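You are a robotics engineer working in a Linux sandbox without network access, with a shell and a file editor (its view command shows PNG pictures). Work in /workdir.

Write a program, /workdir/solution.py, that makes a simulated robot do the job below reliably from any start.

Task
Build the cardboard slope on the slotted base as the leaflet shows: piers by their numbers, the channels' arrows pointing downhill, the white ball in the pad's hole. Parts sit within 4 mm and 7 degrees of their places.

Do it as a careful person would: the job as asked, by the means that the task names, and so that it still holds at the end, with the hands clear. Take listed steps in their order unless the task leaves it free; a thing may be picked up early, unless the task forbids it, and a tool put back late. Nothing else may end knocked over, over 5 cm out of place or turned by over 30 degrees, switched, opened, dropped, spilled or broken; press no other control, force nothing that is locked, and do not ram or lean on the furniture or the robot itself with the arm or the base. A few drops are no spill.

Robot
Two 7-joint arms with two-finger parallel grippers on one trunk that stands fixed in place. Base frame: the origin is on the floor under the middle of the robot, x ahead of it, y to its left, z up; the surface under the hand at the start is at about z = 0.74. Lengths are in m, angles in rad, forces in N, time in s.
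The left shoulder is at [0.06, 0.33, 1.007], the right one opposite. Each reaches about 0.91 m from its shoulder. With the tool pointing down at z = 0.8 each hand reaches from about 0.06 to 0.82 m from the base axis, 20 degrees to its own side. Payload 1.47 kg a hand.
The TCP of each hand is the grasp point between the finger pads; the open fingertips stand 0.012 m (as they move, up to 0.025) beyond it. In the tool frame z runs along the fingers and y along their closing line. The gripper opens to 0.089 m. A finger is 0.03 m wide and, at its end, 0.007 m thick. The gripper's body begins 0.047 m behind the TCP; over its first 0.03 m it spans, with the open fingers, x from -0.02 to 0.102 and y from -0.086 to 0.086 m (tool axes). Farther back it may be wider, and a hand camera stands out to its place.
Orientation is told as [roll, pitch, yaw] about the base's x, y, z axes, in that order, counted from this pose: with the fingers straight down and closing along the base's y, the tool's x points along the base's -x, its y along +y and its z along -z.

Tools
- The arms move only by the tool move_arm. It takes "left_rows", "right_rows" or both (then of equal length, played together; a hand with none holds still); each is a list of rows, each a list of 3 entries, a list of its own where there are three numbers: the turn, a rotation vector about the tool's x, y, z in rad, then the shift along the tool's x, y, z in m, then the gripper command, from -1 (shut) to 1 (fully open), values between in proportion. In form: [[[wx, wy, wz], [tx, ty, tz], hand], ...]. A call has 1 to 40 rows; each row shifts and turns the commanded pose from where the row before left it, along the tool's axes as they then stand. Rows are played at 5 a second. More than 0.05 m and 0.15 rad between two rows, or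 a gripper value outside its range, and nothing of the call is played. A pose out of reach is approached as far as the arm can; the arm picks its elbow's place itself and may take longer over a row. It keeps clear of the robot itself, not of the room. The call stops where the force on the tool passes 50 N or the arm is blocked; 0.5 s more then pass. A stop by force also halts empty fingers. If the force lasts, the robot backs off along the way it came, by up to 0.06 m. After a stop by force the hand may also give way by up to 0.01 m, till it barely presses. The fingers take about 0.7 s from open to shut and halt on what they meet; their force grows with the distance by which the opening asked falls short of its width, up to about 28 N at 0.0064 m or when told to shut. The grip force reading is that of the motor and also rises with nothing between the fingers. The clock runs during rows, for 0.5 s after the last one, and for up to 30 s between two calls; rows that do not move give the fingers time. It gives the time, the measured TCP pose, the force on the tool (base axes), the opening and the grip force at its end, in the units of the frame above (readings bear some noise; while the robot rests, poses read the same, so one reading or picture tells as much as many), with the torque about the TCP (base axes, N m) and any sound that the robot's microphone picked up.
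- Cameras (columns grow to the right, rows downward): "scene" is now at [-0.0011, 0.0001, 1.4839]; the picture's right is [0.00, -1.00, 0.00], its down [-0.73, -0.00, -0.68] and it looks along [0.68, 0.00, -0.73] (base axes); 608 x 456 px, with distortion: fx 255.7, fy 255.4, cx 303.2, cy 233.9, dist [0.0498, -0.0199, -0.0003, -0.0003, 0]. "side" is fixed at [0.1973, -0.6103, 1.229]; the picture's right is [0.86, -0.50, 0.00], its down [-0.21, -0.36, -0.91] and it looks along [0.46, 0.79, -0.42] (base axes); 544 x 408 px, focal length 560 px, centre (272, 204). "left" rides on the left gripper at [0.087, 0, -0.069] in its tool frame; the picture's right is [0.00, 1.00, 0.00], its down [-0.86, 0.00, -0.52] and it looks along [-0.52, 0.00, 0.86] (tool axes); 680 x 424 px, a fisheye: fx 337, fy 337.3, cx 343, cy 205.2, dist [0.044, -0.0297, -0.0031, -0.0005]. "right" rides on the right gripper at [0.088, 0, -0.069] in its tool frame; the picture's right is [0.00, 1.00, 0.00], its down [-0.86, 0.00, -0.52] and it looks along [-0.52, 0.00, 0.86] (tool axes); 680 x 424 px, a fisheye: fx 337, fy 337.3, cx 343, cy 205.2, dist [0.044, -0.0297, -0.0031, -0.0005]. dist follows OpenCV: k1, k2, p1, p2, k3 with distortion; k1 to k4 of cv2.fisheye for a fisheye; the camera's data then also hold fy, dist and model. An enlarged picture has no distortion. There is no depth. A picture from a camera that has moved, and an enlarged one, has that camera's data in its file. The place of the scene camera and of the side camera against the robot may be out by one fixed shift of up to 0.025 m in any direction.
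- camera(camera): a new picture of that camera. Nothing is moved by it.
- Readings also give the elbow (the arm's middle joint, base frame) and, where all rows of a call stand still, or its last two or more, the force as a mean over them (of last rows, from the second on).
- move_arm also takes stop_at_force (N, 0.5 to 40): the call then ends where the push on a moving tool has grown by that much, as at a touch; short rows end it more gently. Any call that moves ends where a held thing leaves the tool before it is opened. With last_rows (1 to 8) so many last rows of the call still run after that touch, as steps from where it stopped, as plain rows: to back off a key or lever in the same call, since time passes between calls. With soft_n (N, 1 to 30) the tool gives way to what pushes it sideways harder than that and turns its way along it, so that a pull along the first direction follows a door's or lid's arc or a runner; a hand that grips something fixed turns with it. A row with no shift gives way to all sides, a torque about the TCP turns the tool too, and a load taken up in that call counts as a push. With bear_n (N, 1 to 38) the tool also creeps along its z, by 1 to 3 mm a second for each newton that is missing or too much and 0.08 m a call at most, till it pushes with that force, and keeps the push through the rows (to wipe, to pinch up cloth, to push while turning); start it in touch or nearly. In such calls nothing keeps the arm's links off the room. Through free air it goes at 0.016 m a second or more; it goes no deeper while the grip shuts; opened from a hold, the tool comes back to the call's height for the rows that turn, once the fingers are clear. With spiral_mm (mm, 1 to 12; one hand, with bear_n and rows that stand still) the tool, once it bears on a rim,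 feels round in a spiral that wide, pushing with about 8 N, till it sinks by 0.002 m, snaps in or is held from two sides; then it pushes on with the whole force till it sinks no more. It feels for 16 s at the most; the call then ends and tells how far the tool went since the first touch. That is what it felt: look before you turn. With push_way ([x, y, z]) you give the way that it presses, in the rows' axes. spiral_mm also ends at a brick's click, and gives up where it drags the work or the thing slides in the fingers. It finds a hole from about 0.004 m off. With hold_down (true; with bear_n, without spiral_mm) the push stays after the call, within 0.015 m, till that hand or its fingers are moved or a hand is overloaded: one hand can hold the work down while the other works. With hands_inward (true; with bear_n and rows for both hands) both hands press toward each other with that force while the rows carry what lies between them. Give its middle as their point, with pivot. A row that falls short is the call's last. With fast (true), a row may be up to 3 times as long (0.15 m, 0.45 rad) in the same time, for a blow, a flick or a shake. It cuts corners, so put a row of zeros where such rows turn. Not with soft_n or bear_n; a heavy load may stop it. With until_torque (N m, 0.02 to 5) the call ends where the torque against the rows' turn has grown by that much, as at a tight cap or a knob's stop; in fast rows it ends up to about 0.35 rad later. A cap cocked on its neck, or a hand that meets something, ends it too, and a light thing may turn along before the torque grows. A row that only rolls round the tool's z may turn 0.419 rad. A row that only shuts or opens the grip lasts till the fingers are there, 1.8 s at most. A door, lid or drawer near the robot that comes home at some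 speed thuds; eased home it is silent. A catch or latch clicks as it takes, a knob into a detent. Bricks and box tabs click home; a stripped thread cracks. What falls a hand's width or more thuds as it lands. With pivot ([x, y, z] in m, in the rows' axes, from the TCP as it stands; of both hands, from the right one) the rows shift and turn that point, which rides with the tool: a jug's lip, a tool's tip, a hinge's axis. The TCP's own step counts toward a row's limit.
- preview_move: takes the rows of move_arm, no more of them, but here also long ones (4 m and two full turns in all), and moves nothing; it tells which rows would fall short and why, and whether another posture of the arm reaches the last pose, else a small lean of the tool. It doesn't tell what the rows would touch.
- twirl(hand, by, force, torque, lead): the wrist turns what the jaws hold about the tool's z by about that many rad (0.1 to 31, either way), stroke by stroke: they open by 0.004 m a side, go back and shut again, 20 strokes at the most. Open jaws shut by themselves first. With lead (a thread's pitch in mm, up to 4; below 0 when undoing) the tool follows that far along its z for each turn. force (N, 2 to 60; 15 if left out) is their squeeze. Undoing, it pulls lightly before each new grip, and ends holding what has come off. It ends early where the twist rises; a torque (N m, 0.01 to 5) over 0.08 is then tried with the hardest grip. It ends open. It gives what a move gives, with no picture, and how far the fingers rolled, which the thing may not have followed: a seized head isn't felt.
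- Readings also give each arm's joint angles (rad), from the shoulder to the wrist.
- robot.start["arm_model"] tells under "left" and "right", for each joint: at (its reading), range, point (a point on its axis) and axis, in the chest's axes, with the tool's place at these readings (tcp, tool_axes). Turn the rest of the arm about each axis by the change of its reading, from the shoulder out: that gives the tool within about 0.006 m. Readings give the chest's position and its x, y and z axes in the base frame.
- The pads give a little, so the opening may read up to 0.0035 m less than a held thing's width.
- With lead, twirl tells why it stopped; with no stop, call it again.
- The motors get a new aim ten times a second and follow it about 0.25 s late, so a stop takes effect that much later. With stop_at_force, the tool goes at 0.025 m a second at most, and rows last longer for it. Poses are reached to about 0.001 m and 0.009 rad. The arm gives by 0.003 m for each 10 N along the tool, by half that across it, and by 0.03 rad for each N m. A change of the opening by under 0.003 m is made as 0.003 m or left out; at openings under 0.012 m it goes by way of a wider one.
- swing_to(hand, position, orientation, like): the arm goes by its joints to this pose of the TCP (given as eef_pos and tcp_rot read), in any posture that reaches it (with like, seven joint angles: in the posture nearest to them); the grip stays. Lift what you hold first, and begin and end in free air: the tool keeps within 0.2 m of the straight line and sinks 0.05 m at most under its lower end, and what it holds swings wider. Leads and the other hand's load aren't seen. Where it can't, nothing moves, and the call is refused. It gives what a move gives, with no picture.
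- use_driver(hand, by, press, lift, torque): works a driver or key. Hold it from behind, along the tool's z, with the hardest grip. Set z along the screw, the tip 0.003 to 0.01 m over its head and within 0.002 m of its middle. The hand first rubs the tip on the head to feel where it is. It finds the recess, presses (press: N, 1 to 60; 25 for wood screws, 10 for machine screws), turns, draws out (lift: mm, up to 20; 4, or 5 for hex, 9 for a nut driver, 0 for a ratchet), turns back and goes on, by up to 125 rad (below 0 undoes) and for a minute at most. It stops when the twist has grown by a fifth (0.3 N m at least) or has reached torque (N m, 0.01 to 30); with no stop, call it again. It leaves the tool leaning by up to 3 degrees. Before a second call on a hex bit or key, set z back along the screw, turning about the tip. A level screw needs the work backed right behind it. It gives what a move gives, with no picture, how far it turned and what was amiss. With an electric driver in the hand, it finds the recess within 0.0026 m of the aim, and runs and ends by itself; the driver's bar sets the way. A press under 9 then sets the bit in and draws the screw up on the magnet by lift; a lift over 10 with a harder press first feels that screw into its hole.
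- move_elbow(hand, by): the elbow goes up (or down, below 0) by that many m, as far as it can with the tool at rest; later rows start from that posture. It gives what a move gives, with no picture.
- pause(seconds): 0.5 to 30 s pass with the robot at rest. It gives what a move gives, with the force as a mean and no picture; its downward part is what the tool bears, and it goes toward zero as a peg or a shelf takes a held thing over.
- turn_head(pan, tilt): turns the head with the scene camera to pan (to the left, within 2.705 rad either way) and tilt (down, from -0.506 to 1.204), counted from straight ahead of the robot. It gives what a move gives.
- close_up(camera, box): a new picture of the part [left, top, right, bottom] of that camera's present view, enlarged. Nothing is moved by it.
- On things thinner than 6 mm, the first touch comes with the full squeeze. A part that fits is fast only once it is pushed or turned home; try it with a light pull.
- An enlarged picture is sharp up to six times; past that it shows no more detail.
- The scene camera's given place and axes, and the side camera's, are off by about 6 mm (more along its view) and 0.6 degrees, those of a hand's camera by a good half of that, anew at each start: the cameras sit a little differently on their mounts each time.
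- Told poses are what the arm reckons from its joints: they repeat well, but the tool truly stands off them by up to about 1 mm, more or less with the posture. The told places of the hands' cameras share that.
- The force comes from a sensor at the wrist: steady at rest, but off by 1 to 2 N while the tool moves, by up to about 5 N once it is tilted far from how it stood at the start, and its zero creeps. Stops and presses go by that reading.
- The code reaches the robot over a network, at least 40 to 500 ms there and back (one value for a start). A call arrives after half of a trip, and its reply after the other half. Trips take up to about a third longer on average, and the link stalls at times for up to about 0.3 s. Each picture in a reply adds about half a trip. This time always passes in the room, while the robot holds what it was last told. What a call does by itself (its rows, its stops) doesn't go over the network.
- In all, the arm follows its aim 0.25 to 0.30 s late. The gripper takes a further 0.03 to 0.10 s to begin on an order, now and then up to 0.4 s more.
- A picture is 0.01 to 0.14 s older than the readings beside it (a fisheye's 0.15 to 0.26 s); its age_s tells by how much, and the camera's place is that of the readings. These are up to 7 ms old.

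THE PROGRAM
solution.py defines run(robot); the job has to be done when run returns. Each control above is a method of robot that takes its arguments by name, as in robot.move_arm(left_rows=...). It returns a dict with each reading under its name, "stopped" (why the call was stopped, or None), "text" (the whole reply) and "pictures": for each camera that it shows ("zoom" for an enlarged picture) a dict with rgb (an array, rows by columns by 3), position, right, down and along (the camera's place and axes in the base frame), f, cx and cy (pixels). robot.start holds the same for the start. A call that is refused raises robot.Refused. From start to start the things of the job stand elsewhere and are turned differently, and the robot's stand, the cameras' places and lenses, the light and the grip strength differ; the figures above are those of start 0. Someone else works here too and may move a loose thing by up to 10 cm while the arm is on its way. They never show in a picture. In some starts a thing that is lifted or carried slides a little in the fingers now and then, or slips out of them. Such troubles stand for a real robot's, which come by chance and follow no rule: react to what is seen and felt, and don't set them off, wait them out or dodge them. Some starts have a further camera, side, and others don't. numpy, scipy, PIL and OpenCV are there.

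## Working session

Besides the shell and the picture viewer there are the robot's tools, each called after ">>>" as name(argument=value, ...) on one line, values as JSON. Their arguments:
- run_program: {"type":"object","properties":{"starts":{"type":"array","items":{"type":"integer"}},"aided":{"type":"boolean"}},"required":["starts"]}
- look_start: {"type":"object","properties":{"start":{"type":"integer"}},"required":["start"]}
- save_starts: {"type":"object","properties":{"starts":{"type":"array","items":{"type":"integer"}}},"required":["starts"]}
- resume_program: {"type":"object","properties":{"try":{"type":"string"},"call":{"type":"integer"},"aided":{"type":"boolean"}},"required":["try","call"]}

Start 0 reads:
time: 0.0
left_eef_pos: [0.3874, 0.2548, 1.0726]
left_tcp_rot: [-0.002, 0.002, 0.002]
left_ft_force: [0.0, 0.0, 0.0]
left_moment: [0.0, 0.0, 0.0]
left_grip_width: 0.0888
left_grasp_force: 0.0
left_joint angles: [1.161, -0.67, -0.66, 2.176, -0.389, 1.529, -2.508]
left_elbow: [0.03, 0.4799, 1.2621]
right_eef_pos: [0.3845, -0.0702, 1.0859]
right_tcp_rot: [0.002, 0.002, 0.002]
right_ft_force: [0.0, 0.0, 0.0]
right_moment: [0.0, 0.0, 0.0]
right_grip_width: 0.0888
right_grasp_force: 0.1
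right_joint angles: [0.695, -0.211, -0.017, 1.925, -0.002, 1.429, -2.466]
right_elbow: [0.0531, -0.3369, 1.304]
chest position: [-0.0001, -0.0, 1.007]
chest axes: [[1.0, 0.0, 0.0], [0.0, 1.0, 0.0], [0.0, 0.0, 1.0]]
head pan, tilt: [0.002, 0.819]
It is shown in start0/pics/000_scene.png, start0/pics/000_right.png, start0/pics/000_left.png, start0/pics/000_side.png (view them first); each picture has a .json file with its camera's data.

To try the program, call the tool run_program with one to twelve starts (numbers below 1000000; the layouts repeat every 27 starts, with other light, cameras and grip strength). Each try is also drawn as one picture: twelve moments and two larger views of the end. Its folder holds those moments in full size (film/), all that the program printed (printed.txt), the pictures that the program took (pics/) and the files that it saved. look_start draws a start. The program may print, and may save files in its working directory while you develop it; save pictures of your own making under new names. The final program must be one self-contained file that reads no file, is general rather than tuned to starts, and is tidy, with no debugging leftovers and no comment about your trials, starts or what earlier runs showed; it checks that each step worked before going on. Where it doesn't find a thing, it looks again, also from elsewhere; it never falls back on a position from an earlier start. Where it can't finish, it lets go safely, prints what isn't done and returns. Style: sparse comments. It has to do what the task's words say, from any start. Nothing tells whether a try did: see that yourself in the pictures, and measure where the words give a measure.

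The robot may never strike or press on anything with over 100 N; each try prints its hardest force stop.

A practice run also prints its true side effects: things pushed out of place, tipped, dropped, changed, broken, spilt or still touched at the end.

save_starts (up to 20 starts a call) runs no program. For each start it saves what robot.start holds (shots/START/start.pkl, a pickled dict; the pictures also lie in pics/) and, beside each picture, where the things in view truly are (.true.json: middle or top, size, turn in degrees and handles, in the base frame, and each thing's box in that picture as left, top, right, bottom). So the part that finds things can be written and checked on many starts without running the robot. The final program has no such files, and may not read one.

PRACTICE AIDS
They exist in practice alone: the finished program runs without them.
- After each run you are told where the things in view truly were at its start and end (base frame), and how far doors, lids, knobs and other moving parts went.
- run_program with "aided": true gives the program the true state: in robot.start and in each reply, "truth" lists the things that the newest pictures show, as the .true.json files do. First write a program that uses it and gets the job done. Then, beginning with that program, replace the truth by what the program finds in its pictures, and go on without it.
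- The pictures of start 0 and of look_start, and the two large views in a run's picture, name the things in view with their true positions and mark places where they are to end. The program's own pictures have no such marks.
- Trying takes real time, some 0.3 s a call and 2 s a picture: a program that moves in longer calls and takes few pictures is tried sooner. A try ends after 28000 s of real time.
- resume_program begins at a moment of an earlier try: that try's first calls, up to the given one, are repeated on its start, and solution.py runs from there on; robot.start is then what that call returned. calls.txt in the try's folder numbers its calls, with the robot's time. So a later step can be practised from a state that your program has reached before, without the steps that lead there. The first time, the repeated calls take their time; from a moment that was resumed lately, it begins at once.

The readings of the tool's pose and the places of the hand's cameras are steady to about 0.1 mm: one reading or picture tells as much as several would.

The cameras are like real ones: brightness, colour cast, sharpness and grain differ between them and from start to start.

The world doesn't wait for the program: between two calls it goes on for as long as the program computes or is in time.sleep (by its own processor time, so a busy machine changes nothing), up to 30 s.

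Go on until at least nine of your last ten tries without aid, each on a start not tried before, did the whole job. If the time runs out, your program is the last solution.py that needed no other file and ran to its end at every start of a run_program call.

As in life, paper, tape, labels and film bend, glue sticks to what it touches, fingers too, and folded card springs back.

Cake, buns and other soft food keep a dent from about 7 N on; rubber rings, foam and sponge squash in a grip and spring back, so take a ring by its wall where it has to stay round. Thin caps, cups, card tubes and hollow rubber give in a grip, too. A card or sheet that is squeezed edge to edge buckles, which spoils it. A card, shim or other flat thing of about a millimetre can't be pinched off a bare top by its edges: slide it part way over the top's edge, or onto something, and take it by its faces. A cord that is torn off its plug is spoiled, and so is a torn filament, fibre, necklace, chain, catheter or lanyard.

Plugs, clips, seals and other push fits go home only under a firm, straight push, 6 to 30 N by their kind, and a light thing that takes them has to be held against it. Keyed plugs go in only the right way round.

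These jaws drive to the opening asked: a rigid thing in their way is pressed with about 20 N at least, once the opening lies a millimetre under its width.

```bash
cd /workdir; ls -laR . | head -60; for f in start0/pics/*.json; do echo $f; cat $f; echo; done; nproc; free -g
```

```text
.:
total 16
drwxr-xr-x  4 agent agent 4096 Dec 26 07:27 .
drwxr-xr-x 22 root  root  4096 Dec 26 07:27 ..
drwxr-xr-x  2 agent agent 4096 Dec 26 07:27 pics
drwxr-xr-x  3 agent agent 4096 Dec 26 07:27 start0

./pics:
total 8
drwxr-xr-x 2 agent agent 4096 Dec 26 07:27 .
drwxr-xr-x 4 agent agent 4096 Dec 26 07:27 ..

./start0:
total 12
drwxr-xr-x 3 agent agent 4096 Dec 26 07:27 .
drwxr-xr-x 4 agent agent 4096 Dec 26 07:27 ..
drwxr-xr-x 2 agent agent 4096 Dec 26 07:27 pics

./start0/pics:
total 1504
drwxr-xr-x 2 agent agent   4096 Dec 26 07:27 .
drwxr-xr-x 3 agent agent   4096 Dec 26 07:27 ..
-rw-r--r-- 1 agent agent    273 Jan  1  1970 000_left.json
-rw-r--r-- 1 agent agent 345373 Jan  1  1970 000_left.png
-rw-r--r-- 1 agent agent    270 Jan  1  1970 000_right.json
-rw-r--r-- 1 agent agent 417122 Jan  1  1970 000_right.png
-rw-r--r-- 1 agent agent    276 Jan  1  1970 000_scene.json
-rw-r--r-- 1 agent agent 390853 Jan  1  1970 000_scene.png
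-rw-r--r-- 1 agent agent    197 Jan  1  1970 000_side.json
-rw-r--r-- 1 agent agent 353760 Jan  1  1970 000_side.png
start0/pics/000_left.json
{"position": [0.3012, 0.2554, 1.1419], "right": [-0.0027, 1.0, -0.0025], "down": [0.8572, 0.0036, 0.5149], "along": [0.5149, -0.0007, -0.8573], "f": 337.0, "cx": 343.0, "cy": 205.2, "fy": 337.3, "dist": [0.044, -0.0297, -0.0031, -0.0005], "model": "fisheye", "age_s": 0.21}
start0/pics/000_right.json
{"position": [0.297, -0.071, 1.1537], "right": [-0.002, 1.0, 0.0002], "down": [0.8573, 0.0016, 0.5147], "along": [0.5147, 0.0013, -0.8573], "f": 337.0, "cx": 343.0, "cy": 205.2, "fy": 337.3, "dist": [0.044, -0.0297, -0.0031, -0.0005], "model": "fisheye", "age_s": 0.184}
start0/pics/000_scene.json
{"position": [-0.0011, 0.0001, 1.4839], "right": [0.0012, -1.0, 0.0], "down": [-0.7297, -0.0009, -0.6838], "along": [0.6838, 0.0008, -0.7297], "f": 255.7, "cx": 303.2, "cy": 233.9, "fy": 255.4, "dist": [0.0498, -0.0199, -0.0003, -0.0003, 0], "model": "radial", "age_s": 0.124}
start0/pics/000_side.json
{"position": [0.1973, -0.6103, 1.229], "right": [0.8636, -0.5043, 0.0], "down": [-0.2096, -0.359, -0.9095], "along": [0.4586, 0.7854, -0.4157], "f": 560.5, "cx": 272.0, "cy": 204.0, "age_s": 0.104}
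2
               total        used        free      shared  buff/cache   available
Mem:               3           0           3           0           0           3
Swap:              0           0           0
```

View /workdir/start0/pics/000_scene.png

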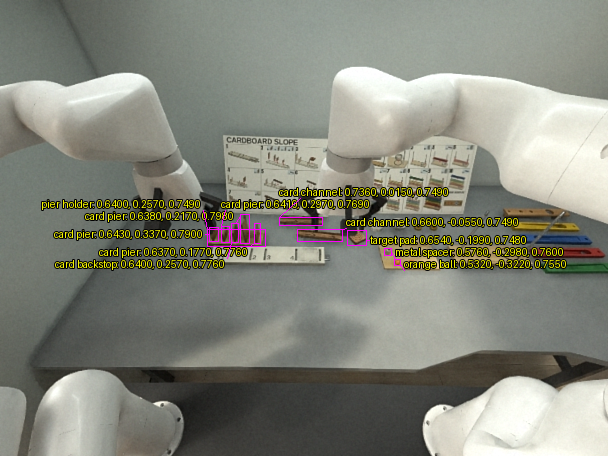

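View /workdir/start0/pics/000_right.png

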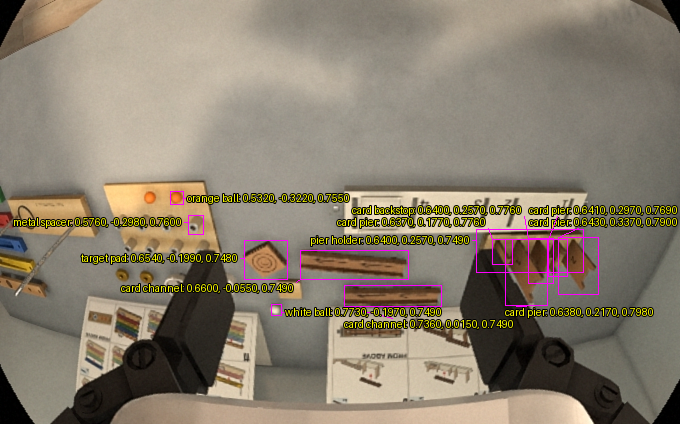

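View /workdir/start0/pics/000_left.png

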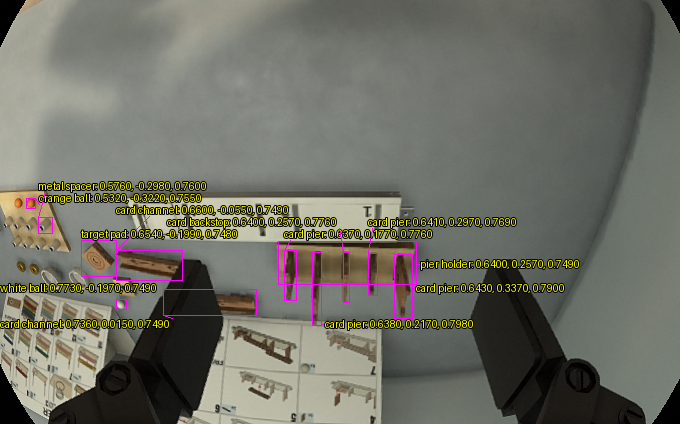

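View /workdir/start0/pics/000_side.png

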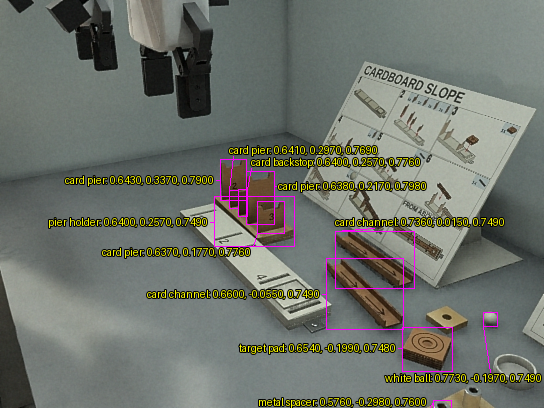

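>>> save_starts(starts=[0,1,2,3,4,5,6,7,8,9,10,11,12,13])

```text
shots/0: start.pkl, pics/000_scene.true.json, pics/000_right.true.json, pics/000_left.true.json, pics/000_side.true.json
shots/1: start.pkl, pics/000_scene.true.json, pics/000_right.true.json, pics/000_left.true.json, pics/000_side.true.json
shots/2: start.pkl, pics/000_scene.true.json, pics/000_right.true.json, pics/000_left.true.json, pics/000_side.true.json
shots/3: start.pkl, pics/000_scene.true.json, pics/000_right.true.json, pics/000_left.true.json, pics/000_side.true.json
shots/4: start.pkl, pics/000_scene.true.json, pics/000_right.true.json, pics/000_left.true.json, pics/000_side.true.json
shots/5: start.pkl, pics/000_scene.true.json, pics/000_right.true.json, pics/000_left.true.json, pics/000_side.true.json
shots/6: start.pkl, pics/000_scene.true.json, pics/000_right.true.json, pics/000_left.true.json, pics/000_side.true.json
shots/7: start.pkl, pics/000_scene.true.json, pics/000_right.true.json, pics/000_left.true.json, pics/000_side.true.json
shots/8: start.pkl, pics/000_scene.true.json, pics/000_right.true.json, pics/000_left.true.json, pics/000_side.true.json
shots/9: start.pkl, pics/000_scene.true.json, pics/000_right.true.json, pics/000_left.true.json, pics/000_side.true.json
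shots/10: start.pkl, pics/000_scene.true.json, pics/000_right.true.json, pics/000_left.true.json, pics/000_side.true.json
shots/11: start.pkl, pics/000_scene.true.json, pics/000_right.true.json, pics/000_left.true.json, pics/000_side.true.json
shots/12: start.pkl, pics/000_scene.true.json, pics/000_right.true.json, pics/000_left.true.json, pics/000_side.true.json
shots/13: start.pkl, pics/000_scene.true.json, pics/000_right.true.json, pics/000_left.true.json, pics/000_side.true.json
```

```bash
cd /workdir; ls -R shots/0; for f in shots/0/pics/*.true.json; do echo $f; cat $f; echo; done; python3 -c "
import pickle
d=pickle.load(open('shots/0/start.pkl','rb'))
for k,v in d.items():
    if k=='pictures':
        for c,p in v.items(): print(c,{a:(b if a!='rgb' else b.shape) for a,b in p.items()})
    else: print(k,repr(v))
"; python3 -V; pip list 2>/dev/null
```

```text
shots/0:
pics
start.pkl

shots/0/pics:
000_left.json
000_left.png
000_left.true.json
000_right.json
000_right.png
000_right.true.json
000_scene.json
000_scene.png
000_scene.true.json
000_side.json
000_side.png
000_side.true.json
shots/0/pics/000_left.true.json
{"time_s": 0.0, "things": [{"name": "card pier", "centre": [0.638, 0.217, 0.798], "size": [0.006, 0.052, 0.104], "yaw": -92.0, "tilt": 0, "foot_top_z": [0.746, 0.85], "box": [312, 252, 321, 325]}, {"name": "card pier", "centre": [0.643, 0.337, 0.79], "size": [0.006, 0.052, 0.088], "yaw": -92.0, "tilt": 0, "foot_top_z": [0.746, 0.834], "box": [394, 254, 412, 318]}, {"name": "card pier", "centre": [0.637, 0.177, 0.776], "size": [0.006, 0.052, 0.061], "yaw": -92.0, "tilt": 0, "foot_top_z": [0.746, 0.807], "box": [284, 250, 296, 300]}, {"name": "card pier", "centre": [0.641, 0.297, 0.769], "size": [0.006, 0.052, 0.045], "yaw": -92.0, "tilt": 0, "foot_top_z":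 [0.746, 0.791], "box": [368, 253, 377, 295]}, {"name": "card backstop", "centre": [0.64, 0.257, 0.776], "size": [0.006, 0.052, 0.06], "yaw": -92.0, "tilt": 0, "foot_top_z": [0.746, 0.806], "box": [343, 252, 349, 302]}, {"name": "card channel", "centre": [0.66, -0.055, 0.749], "size": [0.17, 0.03, 0.019], "yaw": -97.0, "tilt": 0, "foot_top_z": [0.74, 0.759], "box": [116, 250, 182, 280]}, {"name": "card channel", "centre": [0.736, 0.015, 0.749], "size": [0.17, 0.03, 0.019], "yaw": -92.0, "tilt": 0, "foot_top_z": [0.74, 0.759], "box": [163, 289, 256, 315]}, {"name": "target pad", "centre": [0.654, -0.199, 0.748], "size": [0.05, 0.05, 0.016], "yaw": 31.0, "tilt": 0, "foot_top_z": [0.74, 0.756], "box": [81, 240, 116, 276]}, {"name": "white ball", "centre": [0.773, -0.197, 0.749], "size": [0.019, 0.019, 0.019], "yaw": -22.0, "tilt": 0, "foot_top_z": [0.74, 0.759], "box": [116, 299, 126, 309]}, {"name": "pier holder", "centre": [0.64, 0.257, 0.749], "size": [0.2, 0.072, 0.018], "yaw": -92.0, "tilt": 0, "foot_top_z": [0.74, 0.758], "box": [278, 241, 416, 284]}, {"name": "orange ball", "centre": [0.532, -0.322, 0.755], "size": [0.019, 0.019, 0.019], "yaw": 90.0, "tilt": 0, "foot_top_z": [0.745, 0.764], "box": [26, 198, 35, 208]}, {"name": "metal spacer", "centre": [0.576, -0.298, 0.76], "size": [0.018, 0.018, 0.024], "yaw": -90.0, "tilt": 0, "foot_top_z": [0.748, 0.772], "box": [38, 217, 52, 233]}]}
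shots/0/pics/000_right.true.json
{"time_s": 0.0, "things": [{"name": "card pier", "centre": [0.638, 0.217, 0.798], "size": [0.006, 0.052, 0.104], "yaw": -92.0, "tilt": 0, "foot_top_z": [0.746, 0.85], "box": [505, 239, 547, 305]}, {"name": "card pier", "centre": [0.643, 0.337, 0.79], "size": [0.006, 0.052, 0.088], "yaw": -92.0, "tilt": 0, "foot_top_z": [0.746, 0.834], "box": [558, 237, 598, 294]}, {"name": "card pier", "centre": [0.637, 0.177, 0.776], "size": [0.006, 0.052, 0.061], "yaw": -92.0, "tilt": 0, "foot_top_z": [0.746, 0.807], "box": [492, 239, 512, 264]}, {"name": "card pier", "centre": [0.641, 0.297, 0.769], "size": [0.006, 0.052, 0.045], "yaw": -92.0, "tilt": 0, "foot_top_z": [0.746, 0.791], "box": [548, 239, 567, 276]}, {"name": "card backstop", "centre": [0.64, 0.257, 0.776], "size": [0.006, 0.052, 0.06], "yaw": -92.0, "tilt": 0, "foot_top_z": [0.746, 0.806], "box": [528, 238, 553, 283]}, {"name": "card channel", "centre": [0.66, -0.055, 0.749], "size": [0.17, 0.03, 0.019], "yaw": -97.0, "tilt": 0, "foot_top_z": [0.74, 0.759], "box": [300, 250, 408, 279]}, {"name": "card channel", "centre": [0.736, 0.015, 0.749], "size": [0.17, 0.03, 0.019], "yaw": -92.0, "tilt": 0, "foot_top_z": [0.74, 0.759], "box": [344, 285, 441, 306]}, {"name": "target pad", "centre": [0.654, -0.199, 0.748], "size": [0.05, 0.05, 0.016], "yaw": 31.0, "tilt": 0, "foot_top_z": [0.74, 0.756], "box": [244, 240, 287, 279]}, {"name": "white ball", "centre": [0.773, -0.197, 0.749], "size": [0.019, 0.019, 0.019], "yaw": -22.0, "tilt": 0, "foot_top_z": [0.74, 0.759], "box": [271, 304, 281, 315]}, {"name": "pier holder", "centre": [0.64, 0.257, 0.749], "size": [0.2, 0.072, 0.018], "yaw": -92.0, "tilt": 0, "foot_top_z": [0.74, 0.758], "box": [476, 229, 583, 272]}, {"name": "orange ball", "centre":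 [0.532, -0.322, 0.755], "size": [0.019, 0.019, 0.019], "yaw": 90.0, "tilt": 0, "foot_top_z": [0.745, 0.764], "box": [170, 191, 183, 204]}, {"name": "metal spacer", "centre": [0.576, -0.298, 0.76], "size": [0.018, 0.018, 0.024], "yaw": -90.0, "tilt": 0, "foot_top_z": [0.748, 0.772], "box": [188, 215, 203, 234]}]}
shots/0/pics/000_scene.true.json
{"time_s": 0.0, "things": [{"name": "card pier", "centre": [0.638, 0.217, 0.798], "size": [0.006, 0.052, 0.104], "yaw": -92.0, "tilt": 0, "foot_top_z": [0.746, 0.85], "box": [240, 214, 249, 243]}, {"name": "card pier", "centre": [0.643, 0.337, 0.79], "size": [0.006, 0.052, 0.088], "yaw": -92.0, "tilt": 0, "foot_top_z": [0.746, 0.834], "box": [209, 227, 218, 241]}, {"name": "card pier", "centre": [0.637, 0.177, 0.776], "size": [0.006, 0.052, 0.061], "yaw": -92.0, "tilt": 0, "foot_top_z": [0.746, 0.807], "box": [254, 223, 260, 243]}, {"name": "card pier", "centre": [0.641, 0.297, 0.769], "size": [0.006, 0.052, 0.045], "yaw": -92.0, "tilt": 0, "foot_top_z": [0.746, 0.791], "box": [221, 226, 229, 242]}, {"name": "card backstop", "centre": [0.64, 0.257, 0.776], "size": [0.006, 0.052, 0.06], "yaw": -92.0, "tilt": 0, "foot_top_z": [0.746, 0.806], "box": [231, 223, 238, 242]}, {"name": "card channel", "centre": [0.66, -0.055, 0.749], "size": [0.17, 0.03, 0.019], "yaw": -97.0, "tilt": 0, "foot_top_z": [0.74, 0.759], "box": [297, 229, 342, 241]}, {"name": "card channel", "centre": [0.736, 0.015, 0.749], "size": [0.17, 0.03, 0.019], "yaw": -92.0, "tilt": 0, "foot_top_z": [0.74, 0.759], "box": [279, 217, 322, 225]}, {"name": "target pad", "centre": [0.654, -0.199, 0.748], "size": [0.05, 0.05, 0.016], "yaw": 31.0, "tilt": 0, "foot_top_z": [0.74, 0.756], "box": [347, 230, 366, 245]}, {"name": "white ball", "centre": [0.773, -0.197, 0.749], "size":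 [0.019, 0.019, 0.019], "yaw": -22.0, "tilt": 0, "foot_top_z": [0.74, 0.759]}, {"name": "pier holder", "centre": [0.64, 0.257, 0.749], "size": [0.2, 0.072, 0.018], "yaw": -92.0, "tilt": 0, "foot_top_z": [0.74, 0.758], "box": [207, 229, 265, 246]}, {"name": "orange ball", "centre": [0.532, -0.322, 0.755], "size": [0.019, 0.019, 0.019], "yaw": 90.0, "tilt": 0, "foot_top_z": [0.745, 0.764], "box": [394, 259, 400, 265]}, {"name": "metal spacer", "centre": [0.576, -0.298, 0.76], "size": [0.018, 0.018, 0.024], "yaw": -90.0, "tilt": 0, "foot_top_z": [0.748, 0.772], "box": [384, 248, 391, 255]}]}
shots/0/pics/000_side.true.json
{"time_s": 0.0, "things": [{"name": "card pier", "centre": [0.638, 0.217, 0.798], "size": [0.006, 0.052, 0.104], "yaw": -92.0, "tilt": 0, "foot_top_z": [0.746, 0.85], "box": [246, 171, 274, 224]}, {"name": "card pier", "centre": [0.643, 0.337, 0.79], "size": [0.006, 0.052, 0.088], "yaw": -92.0, "tilt": 0, "foot_top_z": [0.746, 0.834], "box": [220, 159, 246, 200]}, {"name": "card pier", "centre": [0.637, 0.177, 0.776], "size": [0.006, 0.052, 0.061], "yaw": -92.0, "tilt": 0, "foot_top_z": [0.746, 0.807], "box": [257, 201, 284, 233]}, {"name": "card pier", "centre": [0.641, 0.297, 0.769], "size": [0.006, 0.052, 0.045], "yaw": -92.0, "tilt": 0, "foot_top_z": [0.746, 0.791], "box": [229, 190, 238, 208]}, {"name": "card backstop", "centre": [0.64, 0.257, 0.776], "size": [0.006, 0.052, 0.06], "yaw": -92.0, "tilt": 0, "foot_top_z": [0.746, 0.806], "box": [238, 189, 247, 216]}, {"name": "card channel", "centre": [0.66, -0.055, 0.749], "size": [0.17, 0.03, 0.019], "yaw": -97.0, "tilt": 0, "foot_top_z": [0.74, 0.759], "box": [326, 258, 403, 329]}, {"name": "card channel", "centre": [0.736, 0.015, 0.749], "size": [0.17, 0.03, 0.019], "yaw": -92.0, "tilt": 0, "foot_top_z":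 [0.74, 0.759], "box": [335, 231, 414, 288]}, {"name": "target pad", "centre": [0.654, -0.199, 0.748], "size": [0.05, 0.05, 0.016], "yaw": 31.0, "tilt": 0, "foot_top_z": [0.74, 0.756], "box": [402, 327, 452, 371]}, {"name": "white ball", "centre": [0.773, -0.197, 0.749], "size": [0.019, 0.019, 0.019], "yaw": -22.0, "tilt": 0, "foot_top_z": [0.74, 0.759], "box": [483, 312, 497, 326]}, {"name": "pier holder", "centre": [0.64, 0.257, 0.749], "size": [0.2, 0.072, 0.018], "yaw": -92.0, "tilt": 0, "foot_top_z": [0.74, 0.758], "box": [214, 196, 294, 246]}, {"name": "orange ball", "centre": [0.532, -0.322, 0.755], "size": [0.019, 0.019, 0.019], "yaw": 90.0, "tilt": 0, "foot_top_z": [0.745, 0.764]}, {"name": "metal spacer", "centre": [0.576, -0.298, 0.76], "size": [0.018, 0.018, 0.024], "yaw": -90.0, "tilt": 0, "foot_top_z": [0.748, 0.772], "box": [433, 400, 451, 408]}]}
stopped None
text 'time: 0.0\nleft_eef_pos: [0.3874, 0.2548, 1.0726]\nleft_tcp_rot: [-0.002, 0.002, 0.002]\nleft_ft_force: [0.0, 0.0, 0.0]\nleft_moment: [0.0, 0.0, 0.0]\nleft_grip_width: 0.0888\nleft_grasp_force: 0.0\nleft_joint angles: [1.161, -0.67, -0.66, 2.176, -0.389, 1.529, -2.508]\nleft_elbow: [0.03, 0.4799, 1.2621]\nright_eef_pos: [0.3845, -0.0702, 1.0859]\nright_tcp_rot: [0.002, 0.002, 0.002]\nright_ft_force: [0.0, 0.0, 0.0]\nright_moment: [0.0, 0.0, 0.0]\nright_grip_width: 0.0888\nright_grasp_force: 0.1\nright_joint angles: [0.695, -0.211, -0.017, 1.925, -0.002, 1.429, -2.466]\nright_elbow: [0.0531, -0.3369, 1.304]\nchest position: [-0.0001, -0.0, 1.007]\nchest axes: [[1.0, 0.0, 0.0], [0.0, 1.0, 0.0], [0.0, 0.0, 1.0]]\nhead pan, tilt: [0.002, 0.819]'
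time 0.0
left_eef_pos [0.3874, 0.2548, 1.0726]
left_tcp_rot [-0.002, 0.002, 0.002]
left_ft_force [0.0, 0.0, 0.0]
left_moment [0.0, 0.0, 0.0]
left_grip_width 0.0888
left_grasp_force 0.0
left_joint angles [1.161, -0.67, -0.66, 2.176, -0.389, 1.529, -2.508]
left_elbow [0.03, 0.4799, 1.2621]
right_eef_pos [0.3845, -0.0702, 1.0859]
right_tcp_rot [0.002, 0.002, 0.002]
right_ft_force [0.0, 0.0, 0.0]
right_moment [0.0, 0.0, 0.0]
right_grip_width 0.0888
right_grasp_force 0.1
right_joint angles [0.695, -0.211, -0.017, 1.925, -0.002, 1.429, -2.466]
right_elbow [0.0531, -0.3369, 1.304]
chest position [-0.0001, -0.0, 1.007]
chest axes [[1.0, 0.0, 0.0], [0.0, 1.0, 0.0], [0.0, 0.0, 1.0]]
head pan, tilt [0.002, 0.819]
scene {'position': array([-1.1000e-03,  1.0000e-04,  1.4839e+00]), 'right': array([ 0.0012, -1.    ,  0.    ]), 'down': array([-0.7297, -0.0009, -0.6838]), 'along': array([ 0.6838,  0.0008, -0.7297]), 'f': 255.7, 'cx': 303.2, 'cy': 233.9, 'fy': 255.4, 'dist': array([ 0.0498, -0.0199, -0.0003, -0.0003,  0.    ]), 'model': 'radial', 'age_s': 0.124, 'rgb': (456, 608, 3)}
right {'position': array([ 0.297 , -0.071 ,  1.1537]), 'right': array([-2.e-03,  1.e+00,  2.e-04]), 'down': array([0.8573, 0.0016, 0.5147]), 'along': array([ 0.5147,  0.0013, -0.8573]), 'f': 337.0, 'cx': 343.0, 'cy': 205.2, 'fy': 337.3, 'dist': array([ 0.044 , -0.0297, -0.0031, -0.0005]), 'model': 'fisheye', 'age_s': 0.184, 'rgb': (424, 680, 3)}
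left {'position': array([0.3012, 0.2554, 1.1419]), 'right': array([-0.0027,  1.    , -0.0025]), 'down': array([0.8572, 0.0036, 0.5149]), 'along': array([ 5.149e-01, -7.000e-04, -8.573e-01]), 'f': 337.0, 'cx': 343.0, 'cy': 205.2, 'fy': 337.3, 'dist': array([ 0.044 , -0.0297, -0.0031, -0.0005]), 'model': 'fisheye', 'age_s': 0.21, 'rgb': (424, 680, 3)}
side {'position': array([ 0.1973, -0.6103,  1.229 ]), 'right': array([ 0.8636, -0.5043,  0.    ]), 'down': array([-0.2096, -0.359 , -0.9095]), 'along': array([ 0.4586,  0.7854, -0.4157]), 'f': 560.5, 'cx': 272.0, 'cy': 204.0, 'age_s': 0.104, 'rgb': (408, 544, 3)}
arm_model {'left': {'at': [1.16029, -0.66986, -0.66061, 2.17555, -0.38903, 1.52804, -2.50874], 'range': [[-3.05433, 3.05433], [-2.02458, 2.05949], [-3.05433, 3.05433], [-0.05236, 3.15905], [-3.05433, 3.05433], [-1.65806, 3.10669], [-3.05433, 3.05433]], 'point': [[0.06, 0.33, 0.0], [0.06, 0.33, 0.0], [-0.0126, 0.4968, 0.2297], [0.0299, 0.4798, 0.2554], [0.3261, 0.3001, 0.3125], [0.3261, 0.3001, 0.3125], [0.3874, 0.2551, 0.2155]], 'axis': [[0.0, 0.0, -1.0], [0.917, 0.399, 0.0], [0.2477, -0.5693, -0.784], [0.5322, 0.7561, -0.3809], [-0.8068, 0.5893, 0.0425], [0.5897, 0.8076, -0.0021], [0.001, 0.0018, 1.0]], 'slides': [False, False, False, False, False, False, False], 'tcp': [0.3873, 0.2548, 0.0657], 'tool_axes': [[-1.0, -0.0022, 0.001], [-0.0022, 1.0, -0.0018], [-0.001, -0.0018, -1.0]]}, 'right': {'at': [0.69429, -0.21171, -0.01798, 1.9244, -0.00192, 1.4296, -2.46615], 'range': [[-3.05433, 3.05433], [-2.02458, 2.05949], [-3.05433, 3.05433], [-0.05236, 3.15905], [-3.05433, 3.05433], [-1.65806, 3.10669], [-3.05433, 3.05433]], 'point': [[0.06, -0.33, 0.0], [0.06, -0.33, 0.0], [0.0127, -0.3694, 0.2865], [0.0527, -0.3373, 0.2975], [0.3257, -0.1181, 0.3257], [0.3257, -0.1181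, 0.3257], [0.3847, -0.0704, 0.2287]], 'axis': [[0.0, 0.0, 1.0], [-0.6399, 0.7685, 0.0], [-0.1615, -0.1344, 0.9777], [-0.6263, 0.7796, 0.0038], [0.7714, 0.6204, -0.1415], [-0.6265, 0.7794, 0.0019], [-0.0018, 0.001, -1.0]], 'slides': [False, False, False, False, False, False, False], 'tcp': [0.3845, -0.0703, 0.0789], 'tool_axes': [[-1.0, -0.0017, 0.0018], [-0.0017, 1.0, 0.001], [-0.0018, 0.001, -1.0]]}}
Python 3.13.15
```

>>> save_starts(starts=[14,15,16,17,18,19,20,21,22,23,24,25,26])

```text
shots/14: start.pkl, pics/000_scene.true.json, pics/000_right.true.json, pics/000_left.true.json, pics/000_side.true.json
shots/15: start.pkl, pics/000_scene.true.json, pics/000_right.true.json, pics/000_left.true.json, pics/000_side.true.json
shots/16: start.pkl, pics/000_scene.true.json, pics/000_right.true.json, pics/000_left.true.json, pics/000_side.true.json
shots/17: start.pkl, pics/000_scene.true.json, pics/000_right.true.json, pics/000_left.true.json, pics/000_side.true.json
shots/18: start.pkl, pics/000_scene.true.json, pics/000_right.true.json, pics/000_left.true.json, pics/000_side.true.json
shots/19: start.pkl, pics/000_scene.true.json, pics/000_right.true.json, pics/000_left.true.json, pics/000_side.true.json
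shots/20: start.pkl, pics/000_scene.true.json, pics/000_right.true.json, pics/000_left.true.json, pics/000_side.true.json
shots/21: start.pkl, pics/000_scene.true.json, pics/000_right.true.json, pics/000_left.true.json, pics/000_side.true.json
shots/22: start.pkl, pics/000_scene.true.json, pics/000_right.true.json, pics/000_left.true.json, pics/000_side.true.json
shots/23: start.pkl, pics/000_scene.true.json, pics/000_right.true.json, pics/000_left.true.json, pics/000_side.true.json
shots/24: start.pkl, pics/000_scene.true.json, pics/000_right.true.json, pics/000_left.true.json, pics/000_side.true.json
shots/25: start.pkl, pics/000_scene.true.json, pics/000_right.true.json, pics/000_left.true.json, pics/000_side.true.json
shots/26: start.pkl, pics/000_scene.true.json, pics/000_right.true.json, pics/000_left.true.json, pics/000_side.true.json
```

```bash
cd /workdir; mkdir -p tools view; cat > tools/summ.py <<'E'
import json,glob,pickle,sys
for s in range(27):
    d=pickle.load(open(f'shots/{s}/start.pkl','rb'))
    th={}
    for f in glob.glob(f'shots/{s}/pics/*.true.json'):
        for t in json.load(open(f))['things']:
            th[(t['name'],tuple(t['centre']))]=t
    print('==',s,list(d['pictures']),d['left_eef_pos'],d['right_eef_pos'],d['chest position'],d['head pan, tilt'])
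    for k,t in sorted(th.items()):
        print('   ',t['name'],t['centre'],t['size'],t['yaw'],t['tilt'],t['foot_top_z'], {a:b for a,b in t.items() if a not in('name','centre','size','yaw','tilt','foot_top_z','box')} or '')
E
python3 tools/summ.py > view/summ.txt; head -120 view/summ.txt; python3 -c "
import numpy,scipy,cv2,PIL;print(numpy.__version__,scipy.__version__,cv2.__version__,PIL.__version__)"; python3 -c "import matplotlib; print(matplotlib.__version__)"; python3 -c "import mujoco"; python3 -c "import torch"; which gcc g++
```

```text
== 0 ['scene', 'right', 'left', 'side'] [0.3874, 0.2548, 1.0726] [0.3845, -0.0702, 1.0859] [-0.0001, -0.0, 1.007] [0.002, 0.819]
    card backstop [0.64, 0.257, 0.776] [0.006, 0.052, 0.06] -92.0 0 [0.746, 0.806] 
    card channel [0.66, -0.055, 0.749] [0.17, 0.03, 0.019] -97.0 0 [0.74, 0.759] 
    card channel [0.736, 0.015, 0.749] [0.17, 0.03, 0.019] -92.0 0 [0.74, 0.759] 
    card pier [0.637, 0.177, 0.776] [0.006, 0.052, 0.061] -92.0 0 [0.746, 0.807] 
    card pier [0.638, 0.217, 0.798] [0.006, 0.052, 0.104] -92.0 0 [0.746, 0.85] 
    card pier [0.641, 0.297, 0.769] [0.006, 0.052, 0.045] -92.0 0 [0.746, 0.791] 
    card pier [0.643, 0.337, 0.79] [0.006, 0.052, 0.088] -92.0 0 [0.746, 0.834] 
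    metal spacer [0.576, -0.298, 0.76] [0.018, 0.018, 0.024] -90.0 0 [0.748, 0.772] 
    orange ball [0.532, -0.322, 0.755] [0.019, 0.019, 0.019] 90.0 0 [0.745, 0.764] 
    pier holder [0.64, 0.257, 0.749] [0.2, 0.072, 0.018] -92.0 0 [0.74, 0.758] 
    target pad [0.654, -0.199, 0.748] [0.05, 0.05, 0.016] 31.0 0 [0.74, 0.756] 
    white ball [0.773, -0.197, 0.749] [0.019, 0.019, 0.019] -22.0 0 [0.74, 0.759] 
== 1 ['scene', 'right', 'left', 'side'] [0.4121, 0.2823, 1.0908] [0.3887, -0.0484, 1.0764] [-0.0, -0.0001, 1.0068] [0.141, 0.85]
    card backstop [0.662, 0.29, 0.776] [0.006, 0.052, 0.06] -96.0 0 [0.746, 0.806] 
    card channel [0.665, -0.02, 0.749] [0.17, 0.03, 0.019] -84.0 0 [0.74, 0.759] 
    card channel [0.735, 0.077, 0.749] [0.17, 0.03, 0.019] -92.0 0 [0.74, 0.759] 
    card pier [0.654, 0.211, 0.776] [0.006, 0.052, 0.061] -96.0 0 [0.746, 0.807] 
    card pier [0.658, 0.25, 0.798] [0.006, 0.052, 0.104] -96.0 0 [0.746, 0.85] 
    card pier [0.666, 0.33, 0.769] [0.006, 0.052, 0.045] -96.0 0 [0.746, 0.791] 
    card pier [0.67, 0.37, 0.79] [0.006, 0.052, 0.088] -96.0 0 [0.746, 0.834] 
    metal spacer [0.576, -0.298, 0.76] [0.018, 0.018, 0.024] -90.0 0 [0.748, 0.772] 
    orange ball [0.532, -0.322, 0.755] [0.019, 0.019, 0.019] 90.0 0 [0.745, 0.764] 
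    pier holder [0.662, 0.29, 0.749] [0.2, 0.072, 0.018] -96.0 0 [0.74, 0.758] 
    target pad [0.61, -0.171, 0.748] [0.05, 0.05, 0.016] -87.0 0 [0.74, 0.756] 
    white ball [0.775, -0.129, 0.749] [0.019, 0.019, 0.019] 150.0 0 [0.74, 0.759] 
== 2 ['scene', 'right', 'left', 'side'] [0.4641, 0.2639, 1.0284] [0.4389, -0.1459, 0.9877] [0.0, 0.0, 1.0069] [-0.04, 0.841]
    ball rest [0.724, -0.265, 0.745] [0.04, 0.04, 0.01] -90.0 0 [0.74, 0.75] 
    card backstop [0.66, 0.251, 0.776] [0.006, 0.052, 0.06] -74.0 0 [0.746, 0.806] 
    card channel [0.636, -0.175, 0.749] [0.17, 0.03, 0.019] -94.0 0 [0.74, 0.759] 
    card channel [0.717, 0.044, 0.749] [0.17, 0.03, 0.019] -120.0 0 [0.74, 0.759] 
    card pier [0.638, 0.328, 0.79] [0.006, 0.052, 0.088] -74.0 0 [0.746, 0.834] 
    card pier [0.649, 0.29, 0.769] [0.006, 0.052, 0.045] -74.0 0 [0.746, 0.791] 
    card pier [0.671, 0.213, 0.798] [0.006, 0.052, 0.104] -74.0 0 [0.746, 0.85] 
    card pier [0.682, 0.175, 0.776] [0.006, 0.052, 0.061] -74.0 0 [0.746, 0.807] 
    metal spacer [0.576, -0.446, 0.76] [0.018, 0.018, 0.024] -90.0 0 [0.748, 0.772] 
    metal spacer [0.576, -0.398, 0.76] [0.018, 0.018, 0.024] -90.0 0 [0.748, 0.772] 
    metal spacer [0.624, -0.398, 0.76] [0.018, 0.018, 0.024] -90.0 0 [0.748, 0.772] 
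    orange ball [0.532, -0.47, 0.755] [0.019, 0.019, 0.019] 90.0 0 [0.745, 0.764] 
    orange ball [0.532, -0.422, 0.755] [0.019, 0.019, 0.019] 90.0 0 [0.745, 0.764] 
    pier holder [0.66, 0.251, 0.749] [0.2, 0.072, 0.018] -74.0 0 [0.74, 0.758] 
    target pad [0.555, -0.276, 0.748] [0.05, 0.05, 0.016] 131.0 0 [0.74, 0.756] 
    white ball [0.74, -0.166, 0.749] [0.019, 0.019, 0.019] -165.0 0 [0.74, 0.759] 
== 3 ['scene', 'right', 'left', 'side'] [0.3932, 0.2439, 1.0907] [0.4419, -0.1374, 0.996] [-0.0, -0.0001, 1.0068] [0.192, 0.644]
    ball rest [0.724, -0.265, 0.745] [0.04, 0.04, 0.01] -90.0 0 [0.74, 0.75] 
    card backstop [0.684, 0.196, 0.776] [0.006, 0.052, 0.06] -96.0 0 [0.746, 0.806] 
    card channel [0.634, -0.033, 0.749] [0.17, 0.03, 0.019] 90.0 0 [0.74, 0.759] 
    card channel [0.714, -0.054, 0.749] [0.17, 0.03, 0.019] -90.0 0 [0.74, 0.759] 
    card pier [0.676, 0.117, 0.776] [0.006, 0.052, 0.061] -96.0 0 [0.746, 0.807] 
    card pier [0.68, 0.157, 0.798] [0.006, 0.052, 0.104] -96.0 0 [0.746, 0.85] 
    card pier [0.689, 0.236, 0.769] [0.006, 0.052, 0.045] -96.0 0 [0.746, 0.791] 
    card pier [0.693, 0.276, 0.79] [0.006, 0.052, 0.088] -96.0 0 [0.746, 0.834] 
    metal spacer [0.576, -0.446, 0.76] [0.018, 0.018, 0.024] -90.0 0 [0.748, 0.772] 
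    metal spacer [0.576, -0.398, 0.76] [0.018, 0.018, 0.024] -90.0 0 [0.748, 0.772] 
    metal spacer [0.624, -0.446, 0.76] [0.018, 0.018, 0.024] -90.0 0 [0.748, 0.772] 
    metal spacer [0.624, -0.398, 0.76] [0.018, 0.018, 0.024] -90.0 0 [0.748, 0.772] 
    orange ball [0.532, -0.47, 0.755] [0.019, 0.019, 0.019] 90.0 0 [0.745, 0.764] 
    orange ball [0.532, -0.422, 0.755] [0.019, 0.019, 0.019] 90.0 0 [0.745, 0.764] 
    target pad [0.636, -0.243, 0.748] [0.05, 0.05, 0.016] -99.0 0 [0.74, 0.756] 
    white ball [0.785, -0.21, 0.749] [0.019, 0.019, 0.019] -22.0 0 [0.74, 0.759] 
== 4 ['scene', 'right', 'left', 'side'] [0.4405, 0.142, 1.0611] [0.5932, -0.289, 0.9873] [-0.0001, -0.0001, 1.0068] [-0.127, 0.667]
    ball rest [0.724, -0.315, 0.745] [0.04, 0.04, 0.01] -90.0 0 [0.74, 0.75] 
    card backstop [0.715, 0.117, 0.776] [0.006, 0.052, 0.06] -88.0 0 [0.746, 0.806] 
    card channel [0.659, -0.107, 0.749] [0.17, 0.03, 0.019] -84.0 0 [0.74, 0.759] 
    card channel [0.729, -0.141, 0.749] [0.17, 0.03, 0.019] -91.0 0 [0.74, 0.759] 
    card pier [0.713, 0.197, 0.79] [0.006, 0.052, 0.088] -88.0 0 [0.746, 0.834] 
    card pier [0.714, 0.157, 0.769] [0.006, 0.052, 0.045] -88.0 0 [0.746, 0.791] 
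    card pier [0.717, 0.077, 0.798] [0.006, 0.052, 0.104] -88.0 0 [0.746, 0.85] 
    card pier [0.718, 0.037, 0.776] [0.006, 0.052, 0.061] -88.0 0 [0.746, 0.807] 
    catch dish [0.714, -0.435, 0.748] [0.048, 0.048, 0.016] -90.0 0 [0.74, 0.756] 
    metal spacer [0.576, -0.496, 0.76] [0.018, 0.018, 0.024] -90.0 0 [0.748, 0.772] 
    metal spacer [0.576, -0.448, 0.76] [0.018, 0.018, 0.024] -90.0 0 [0.748, 0.772] 
    metal spacer [0.624, -0.496, 0.76] [0.018, 0.018, 0.024] -90.0 0 [0.748, 0.772] 
    metal spacer [0.624, -0.448, 0.76] [0.018, 0.018, 0.024] -90.0 0 [0.748, 0.772] 
    orange ball [0.532, -0.472, 0.755] [0.019, 0.019, 0.019] 90.0 0 [0.745, 0.764] 
    target pad [0.616, -0.371, 0.748] [0.05, 0.05, 0.016] 49.0 0 [0.74, 0.756] 
    white ball [0.832, -0.322, 0.749] [0.019, 0.019, 0.019] -143.0 0 [0.74, 0.759] 
== 5 ['scene', 'right', 'left', 'side'] [0.4485, 0.2901, 1.0414] [0.4333, -0.1626, 1.0262] [-0.0001, -0.0002, 1.0069] [0.12, 0.876]
    card backstop [0.677, 0.293, 0.776] [0.006, 0.052, 0.06] -99.0 0 [0.746, 0.806] 
    card channel [0.647, -0.129, 0.749] [0.17, 0.03, 0.019] -108.0 0 [0.74, 0.759] 
    card channel [0.724, -0.068, 0.749] [0.17, 0.03, 0.019] 94.0 0 [0.74, 0.759] 
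    card pier [0.664, 0.214, 0.776] [0.006, 0.052, 0.061] -99.0 0 [0.746, 0.807] 
    card pier [0.67, 0.253, 0.798] [0.006, 0.052, 0.104] -99.0 0 [0.746, 0.85] 
    card pier [0.683, 0.332, 0.769] [0.006, 0.052, 0.045] -99.0 0 [0.746, 0.791] 
    card pier [0.689, 0.372, 0.79] [0.006, 0.052, 0.088] -99.0 0 [0.746, 0.834] 
    metal spacer [0.576, -0.396, 0.76] [0.018, 0.018, 0.024] -90.0 0 [0.748, 0.772] 
    metal spacer [0.576, -0.348, 0.76] [0.018, 0.018, 0.024] -90.0 0 [0.748, 0.772] 
    metal spacer [0.624, -0.396, 0.76] [0.018, 0.018, 0.024] -90.0 0 [0.748, 0.772] 
    metal spacer [0.624, -0.348, 0.76] [0.018, 0.018, 0.024] -90.0 0 [0.748, 0.772] 
    orange ball [0.532, -0.42, 0.755] [0.019, 0.019, 0.019] 90.0 0 [0.745, 0.764] 
    orange ball [0.532, -0.372, 0.755] [0.019, 0.019, 0.019] 90.0 0 [0.745, 0.764] 
    pier holder [0.677, 0.293, 0.749] [0.2, 0.072, 0.018] -99.0 0 [0.74, 0.758] 
    target pad [0.534, -0.26, 0.748] [0.05, 0.05, 0.016] -160.0 0 [0.74, 0.756] 
    white ball [0.81, -0.191, 0.749] [0.019, 0.019, 0.019] -112.0 0 [0.74, 0.759] 
== 6 ['scene', 'right', 'left', 'side'] [0.4433, 0.2473, 1.0147] [0.4481, -0.1143, 0.9845] [-0.0, -0.0001, 1.0068] [0.017, 0.827]
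    ball rest [0.724, -0.265, 0.745] [0.04, 0.04, 0.01] -90.0 0 [0.74, 0.75] 
    card backstop [0.702, 0.246, 0.776] [0.006, 0.052, 0.06] -79.0 0 [0.746, 0.806] 
    card channel [0.671, -0.061, 0.749] [0.17, 0.03, 0.019] 93.0 0 [0.74, 0.759] 
    card channel [0.728, -0.142, 0.749] [0.17, 0.03, 0.019] -92.0 0 [0.74, 0.759] 
    card pier [0.687, 0.324, 0.79] [0.006, 0.052, 0.088] -79.0 0 [0.746, 0.834] 
    card pier [0.695, 0.285, 0.769] [0.006, 0.052, 0.045] -79.0 0 [0.746, 0.791] 
    card pier [0.71, 0.206, 0.798] [0.006, 0.052, 0.104] -79.0 0 [0.746, 0.85] 
    card pier [0.717, 0.167, 0.776] [0.006, 0.052, 0.061] -79.0 0 [0.746, 0.807] 
    metal spacer [0.576, -0.446, 0.76] [0.018, 0.018, 0.024] -90.0 0 [0.748, 0.772] 
    metal spacer [0.576, -0.398, 0.76] [0.018, 0.018, 0.024] -90.0 0 [0.748, 0.772] 
    metal spacer [0.624, -0.398, 0.76] [0.018, 0.018, 0.024] -90.0 0 [0.748, 0.772] 
    orange ball [0.532, -0.47, 0.755] [0.019, 0.019, 0.019] 90.0 0 [0.745, 0.764] 
    orange ball [0.532, -0.422, 0.755] [0.019, 0.019, 0.019] 90.0 0 [0.745, 0.764] 
    pier holder [0.702, 0.246, 0.749] [0.2, 0.072, 0.018] -79.0 0 [0.74, 0.758] 
    target pad [0.639, -0.254, 0.748] [0.05, 0.05, 0.016] 70.0 0 [0.74, 0.756] 
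    white ball [0.576, -0.243, 0.749] [0.019, 0.019, 0.019] -68.0 0 [0.74, 0.759] 
== 7 ['scene', 'right', 'left', 'side'] [0.4167, 0.2014, 1.0714] [0.4204, -0.1942, 1.0114] [0.0001, -0.0, 1.007] [-0.079, 0.826]
    ball rest [0.724, -0.265, 0.745] [0.04, 0.04, 0.01] -90.0 0 [0.74, 0.75] 
    card backstop [0.687, 0.117, 0.776] [0.006, 0.052, 0.06] -77.0 0 [0.746, 0.806] 
    card channel [0.658, -0.122, 0.749] [0.17, 0.03, 0.019] -95.0 0 [0.74, 0.759] 
    card channel [0.719, -0.14, 0.749] [0.17, 0.03, 0.019] -85.0 0 [0.74, 0.759] 
    card pier [0.669, 0.195, 0.79] [0.006, 0.052, 0.088] -77.0 0 [0.746, 0.834] 
    card pier [0.678, 0.156, 0.769] [0.006, 0.052, 0.045] -77.0 0 [0.746, 0.791] 
    card pier [0.696, 0.078, 0.798] [0.006, 0.052, 0.104] -77.0 0 [0.746, 0.85] 
    card pier [0.705, 0.039, 0.776] [0.006, 0.052, 0.061] -77.0 0 [0.746, 0.807] 
2.3.5 1.16.1 4.12.0 12.3.0Traceback (most recent call last):
  File "<string>", line 1, in <module>
    import matplotlib; print(matplotlib.__version__)
    ^^^^^^^^^^^^^^^^^
ModuleNotFoundError: No module named 'matplotlib'
Traceback (most recent call last):
  File "<string>", line 1, in <module>
    import torch
ModuleNotFoundError: No module named 'torch'
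which: no gcc in (/usr/local/sbin:/usr/local/bin:/usr/sbin:/usr/bin:/sbin:/bin)
which: no g++ in (/usr/local/sbin:/usr/local/bin:/usr/sbin:/usr/bin:/sbin:/bin)
```

>>> look_start(start=1)

```text
time: 0.0
left_eef_pos: [0.4121, 0.2823, 1.0908]
left_tcp_rot: [-0.002, 0.0, 0.0]
left_ft_force: [0.0, 0.0, 0.0]
left_moment: [0.0, 0.0, 0.0]
left_grip_width: 0.0889
left_grasp_force: 0.0
left_joint angles: [0.956, -0.534, -0.607, 2.077, -0.295, 1.518, -2.709]
left_elbow: [0.0199, 0.4389, 1.2809]
right_eef_pos: [0.3887, -0.0484, 1.0764]
right_tcp_rot: [0.0, 0.0, 0.0]
right_ft_force: [0.0, 0.0, 0.0]
right_moment: [0.0, 0.0, 0.0]
right_grip_width: 0.0889
right_grasp_force: 0.0
right_joint angles: [0.634, -0.157, 0.07, 1.897, 0.01, 1.401, -2.443]
right_elbow: [0.0631, -0.3241, 1.3049]
chest position: [-0.0, -0.0001, 1.0068]
chest axes: [[1.0, 0.0, 0.0], [0.0, 1.0, 0.0], [0.0, 0.0, 1.0]]
head pan, tilt: [0.141, 0.85]
pictures: runs/003_start1/pics/000_scene.png, runs/003_start1/pics/000_right.png, runs/003_start1/pics/000_left.png, runs/003_start1/pics/000_side.png
```

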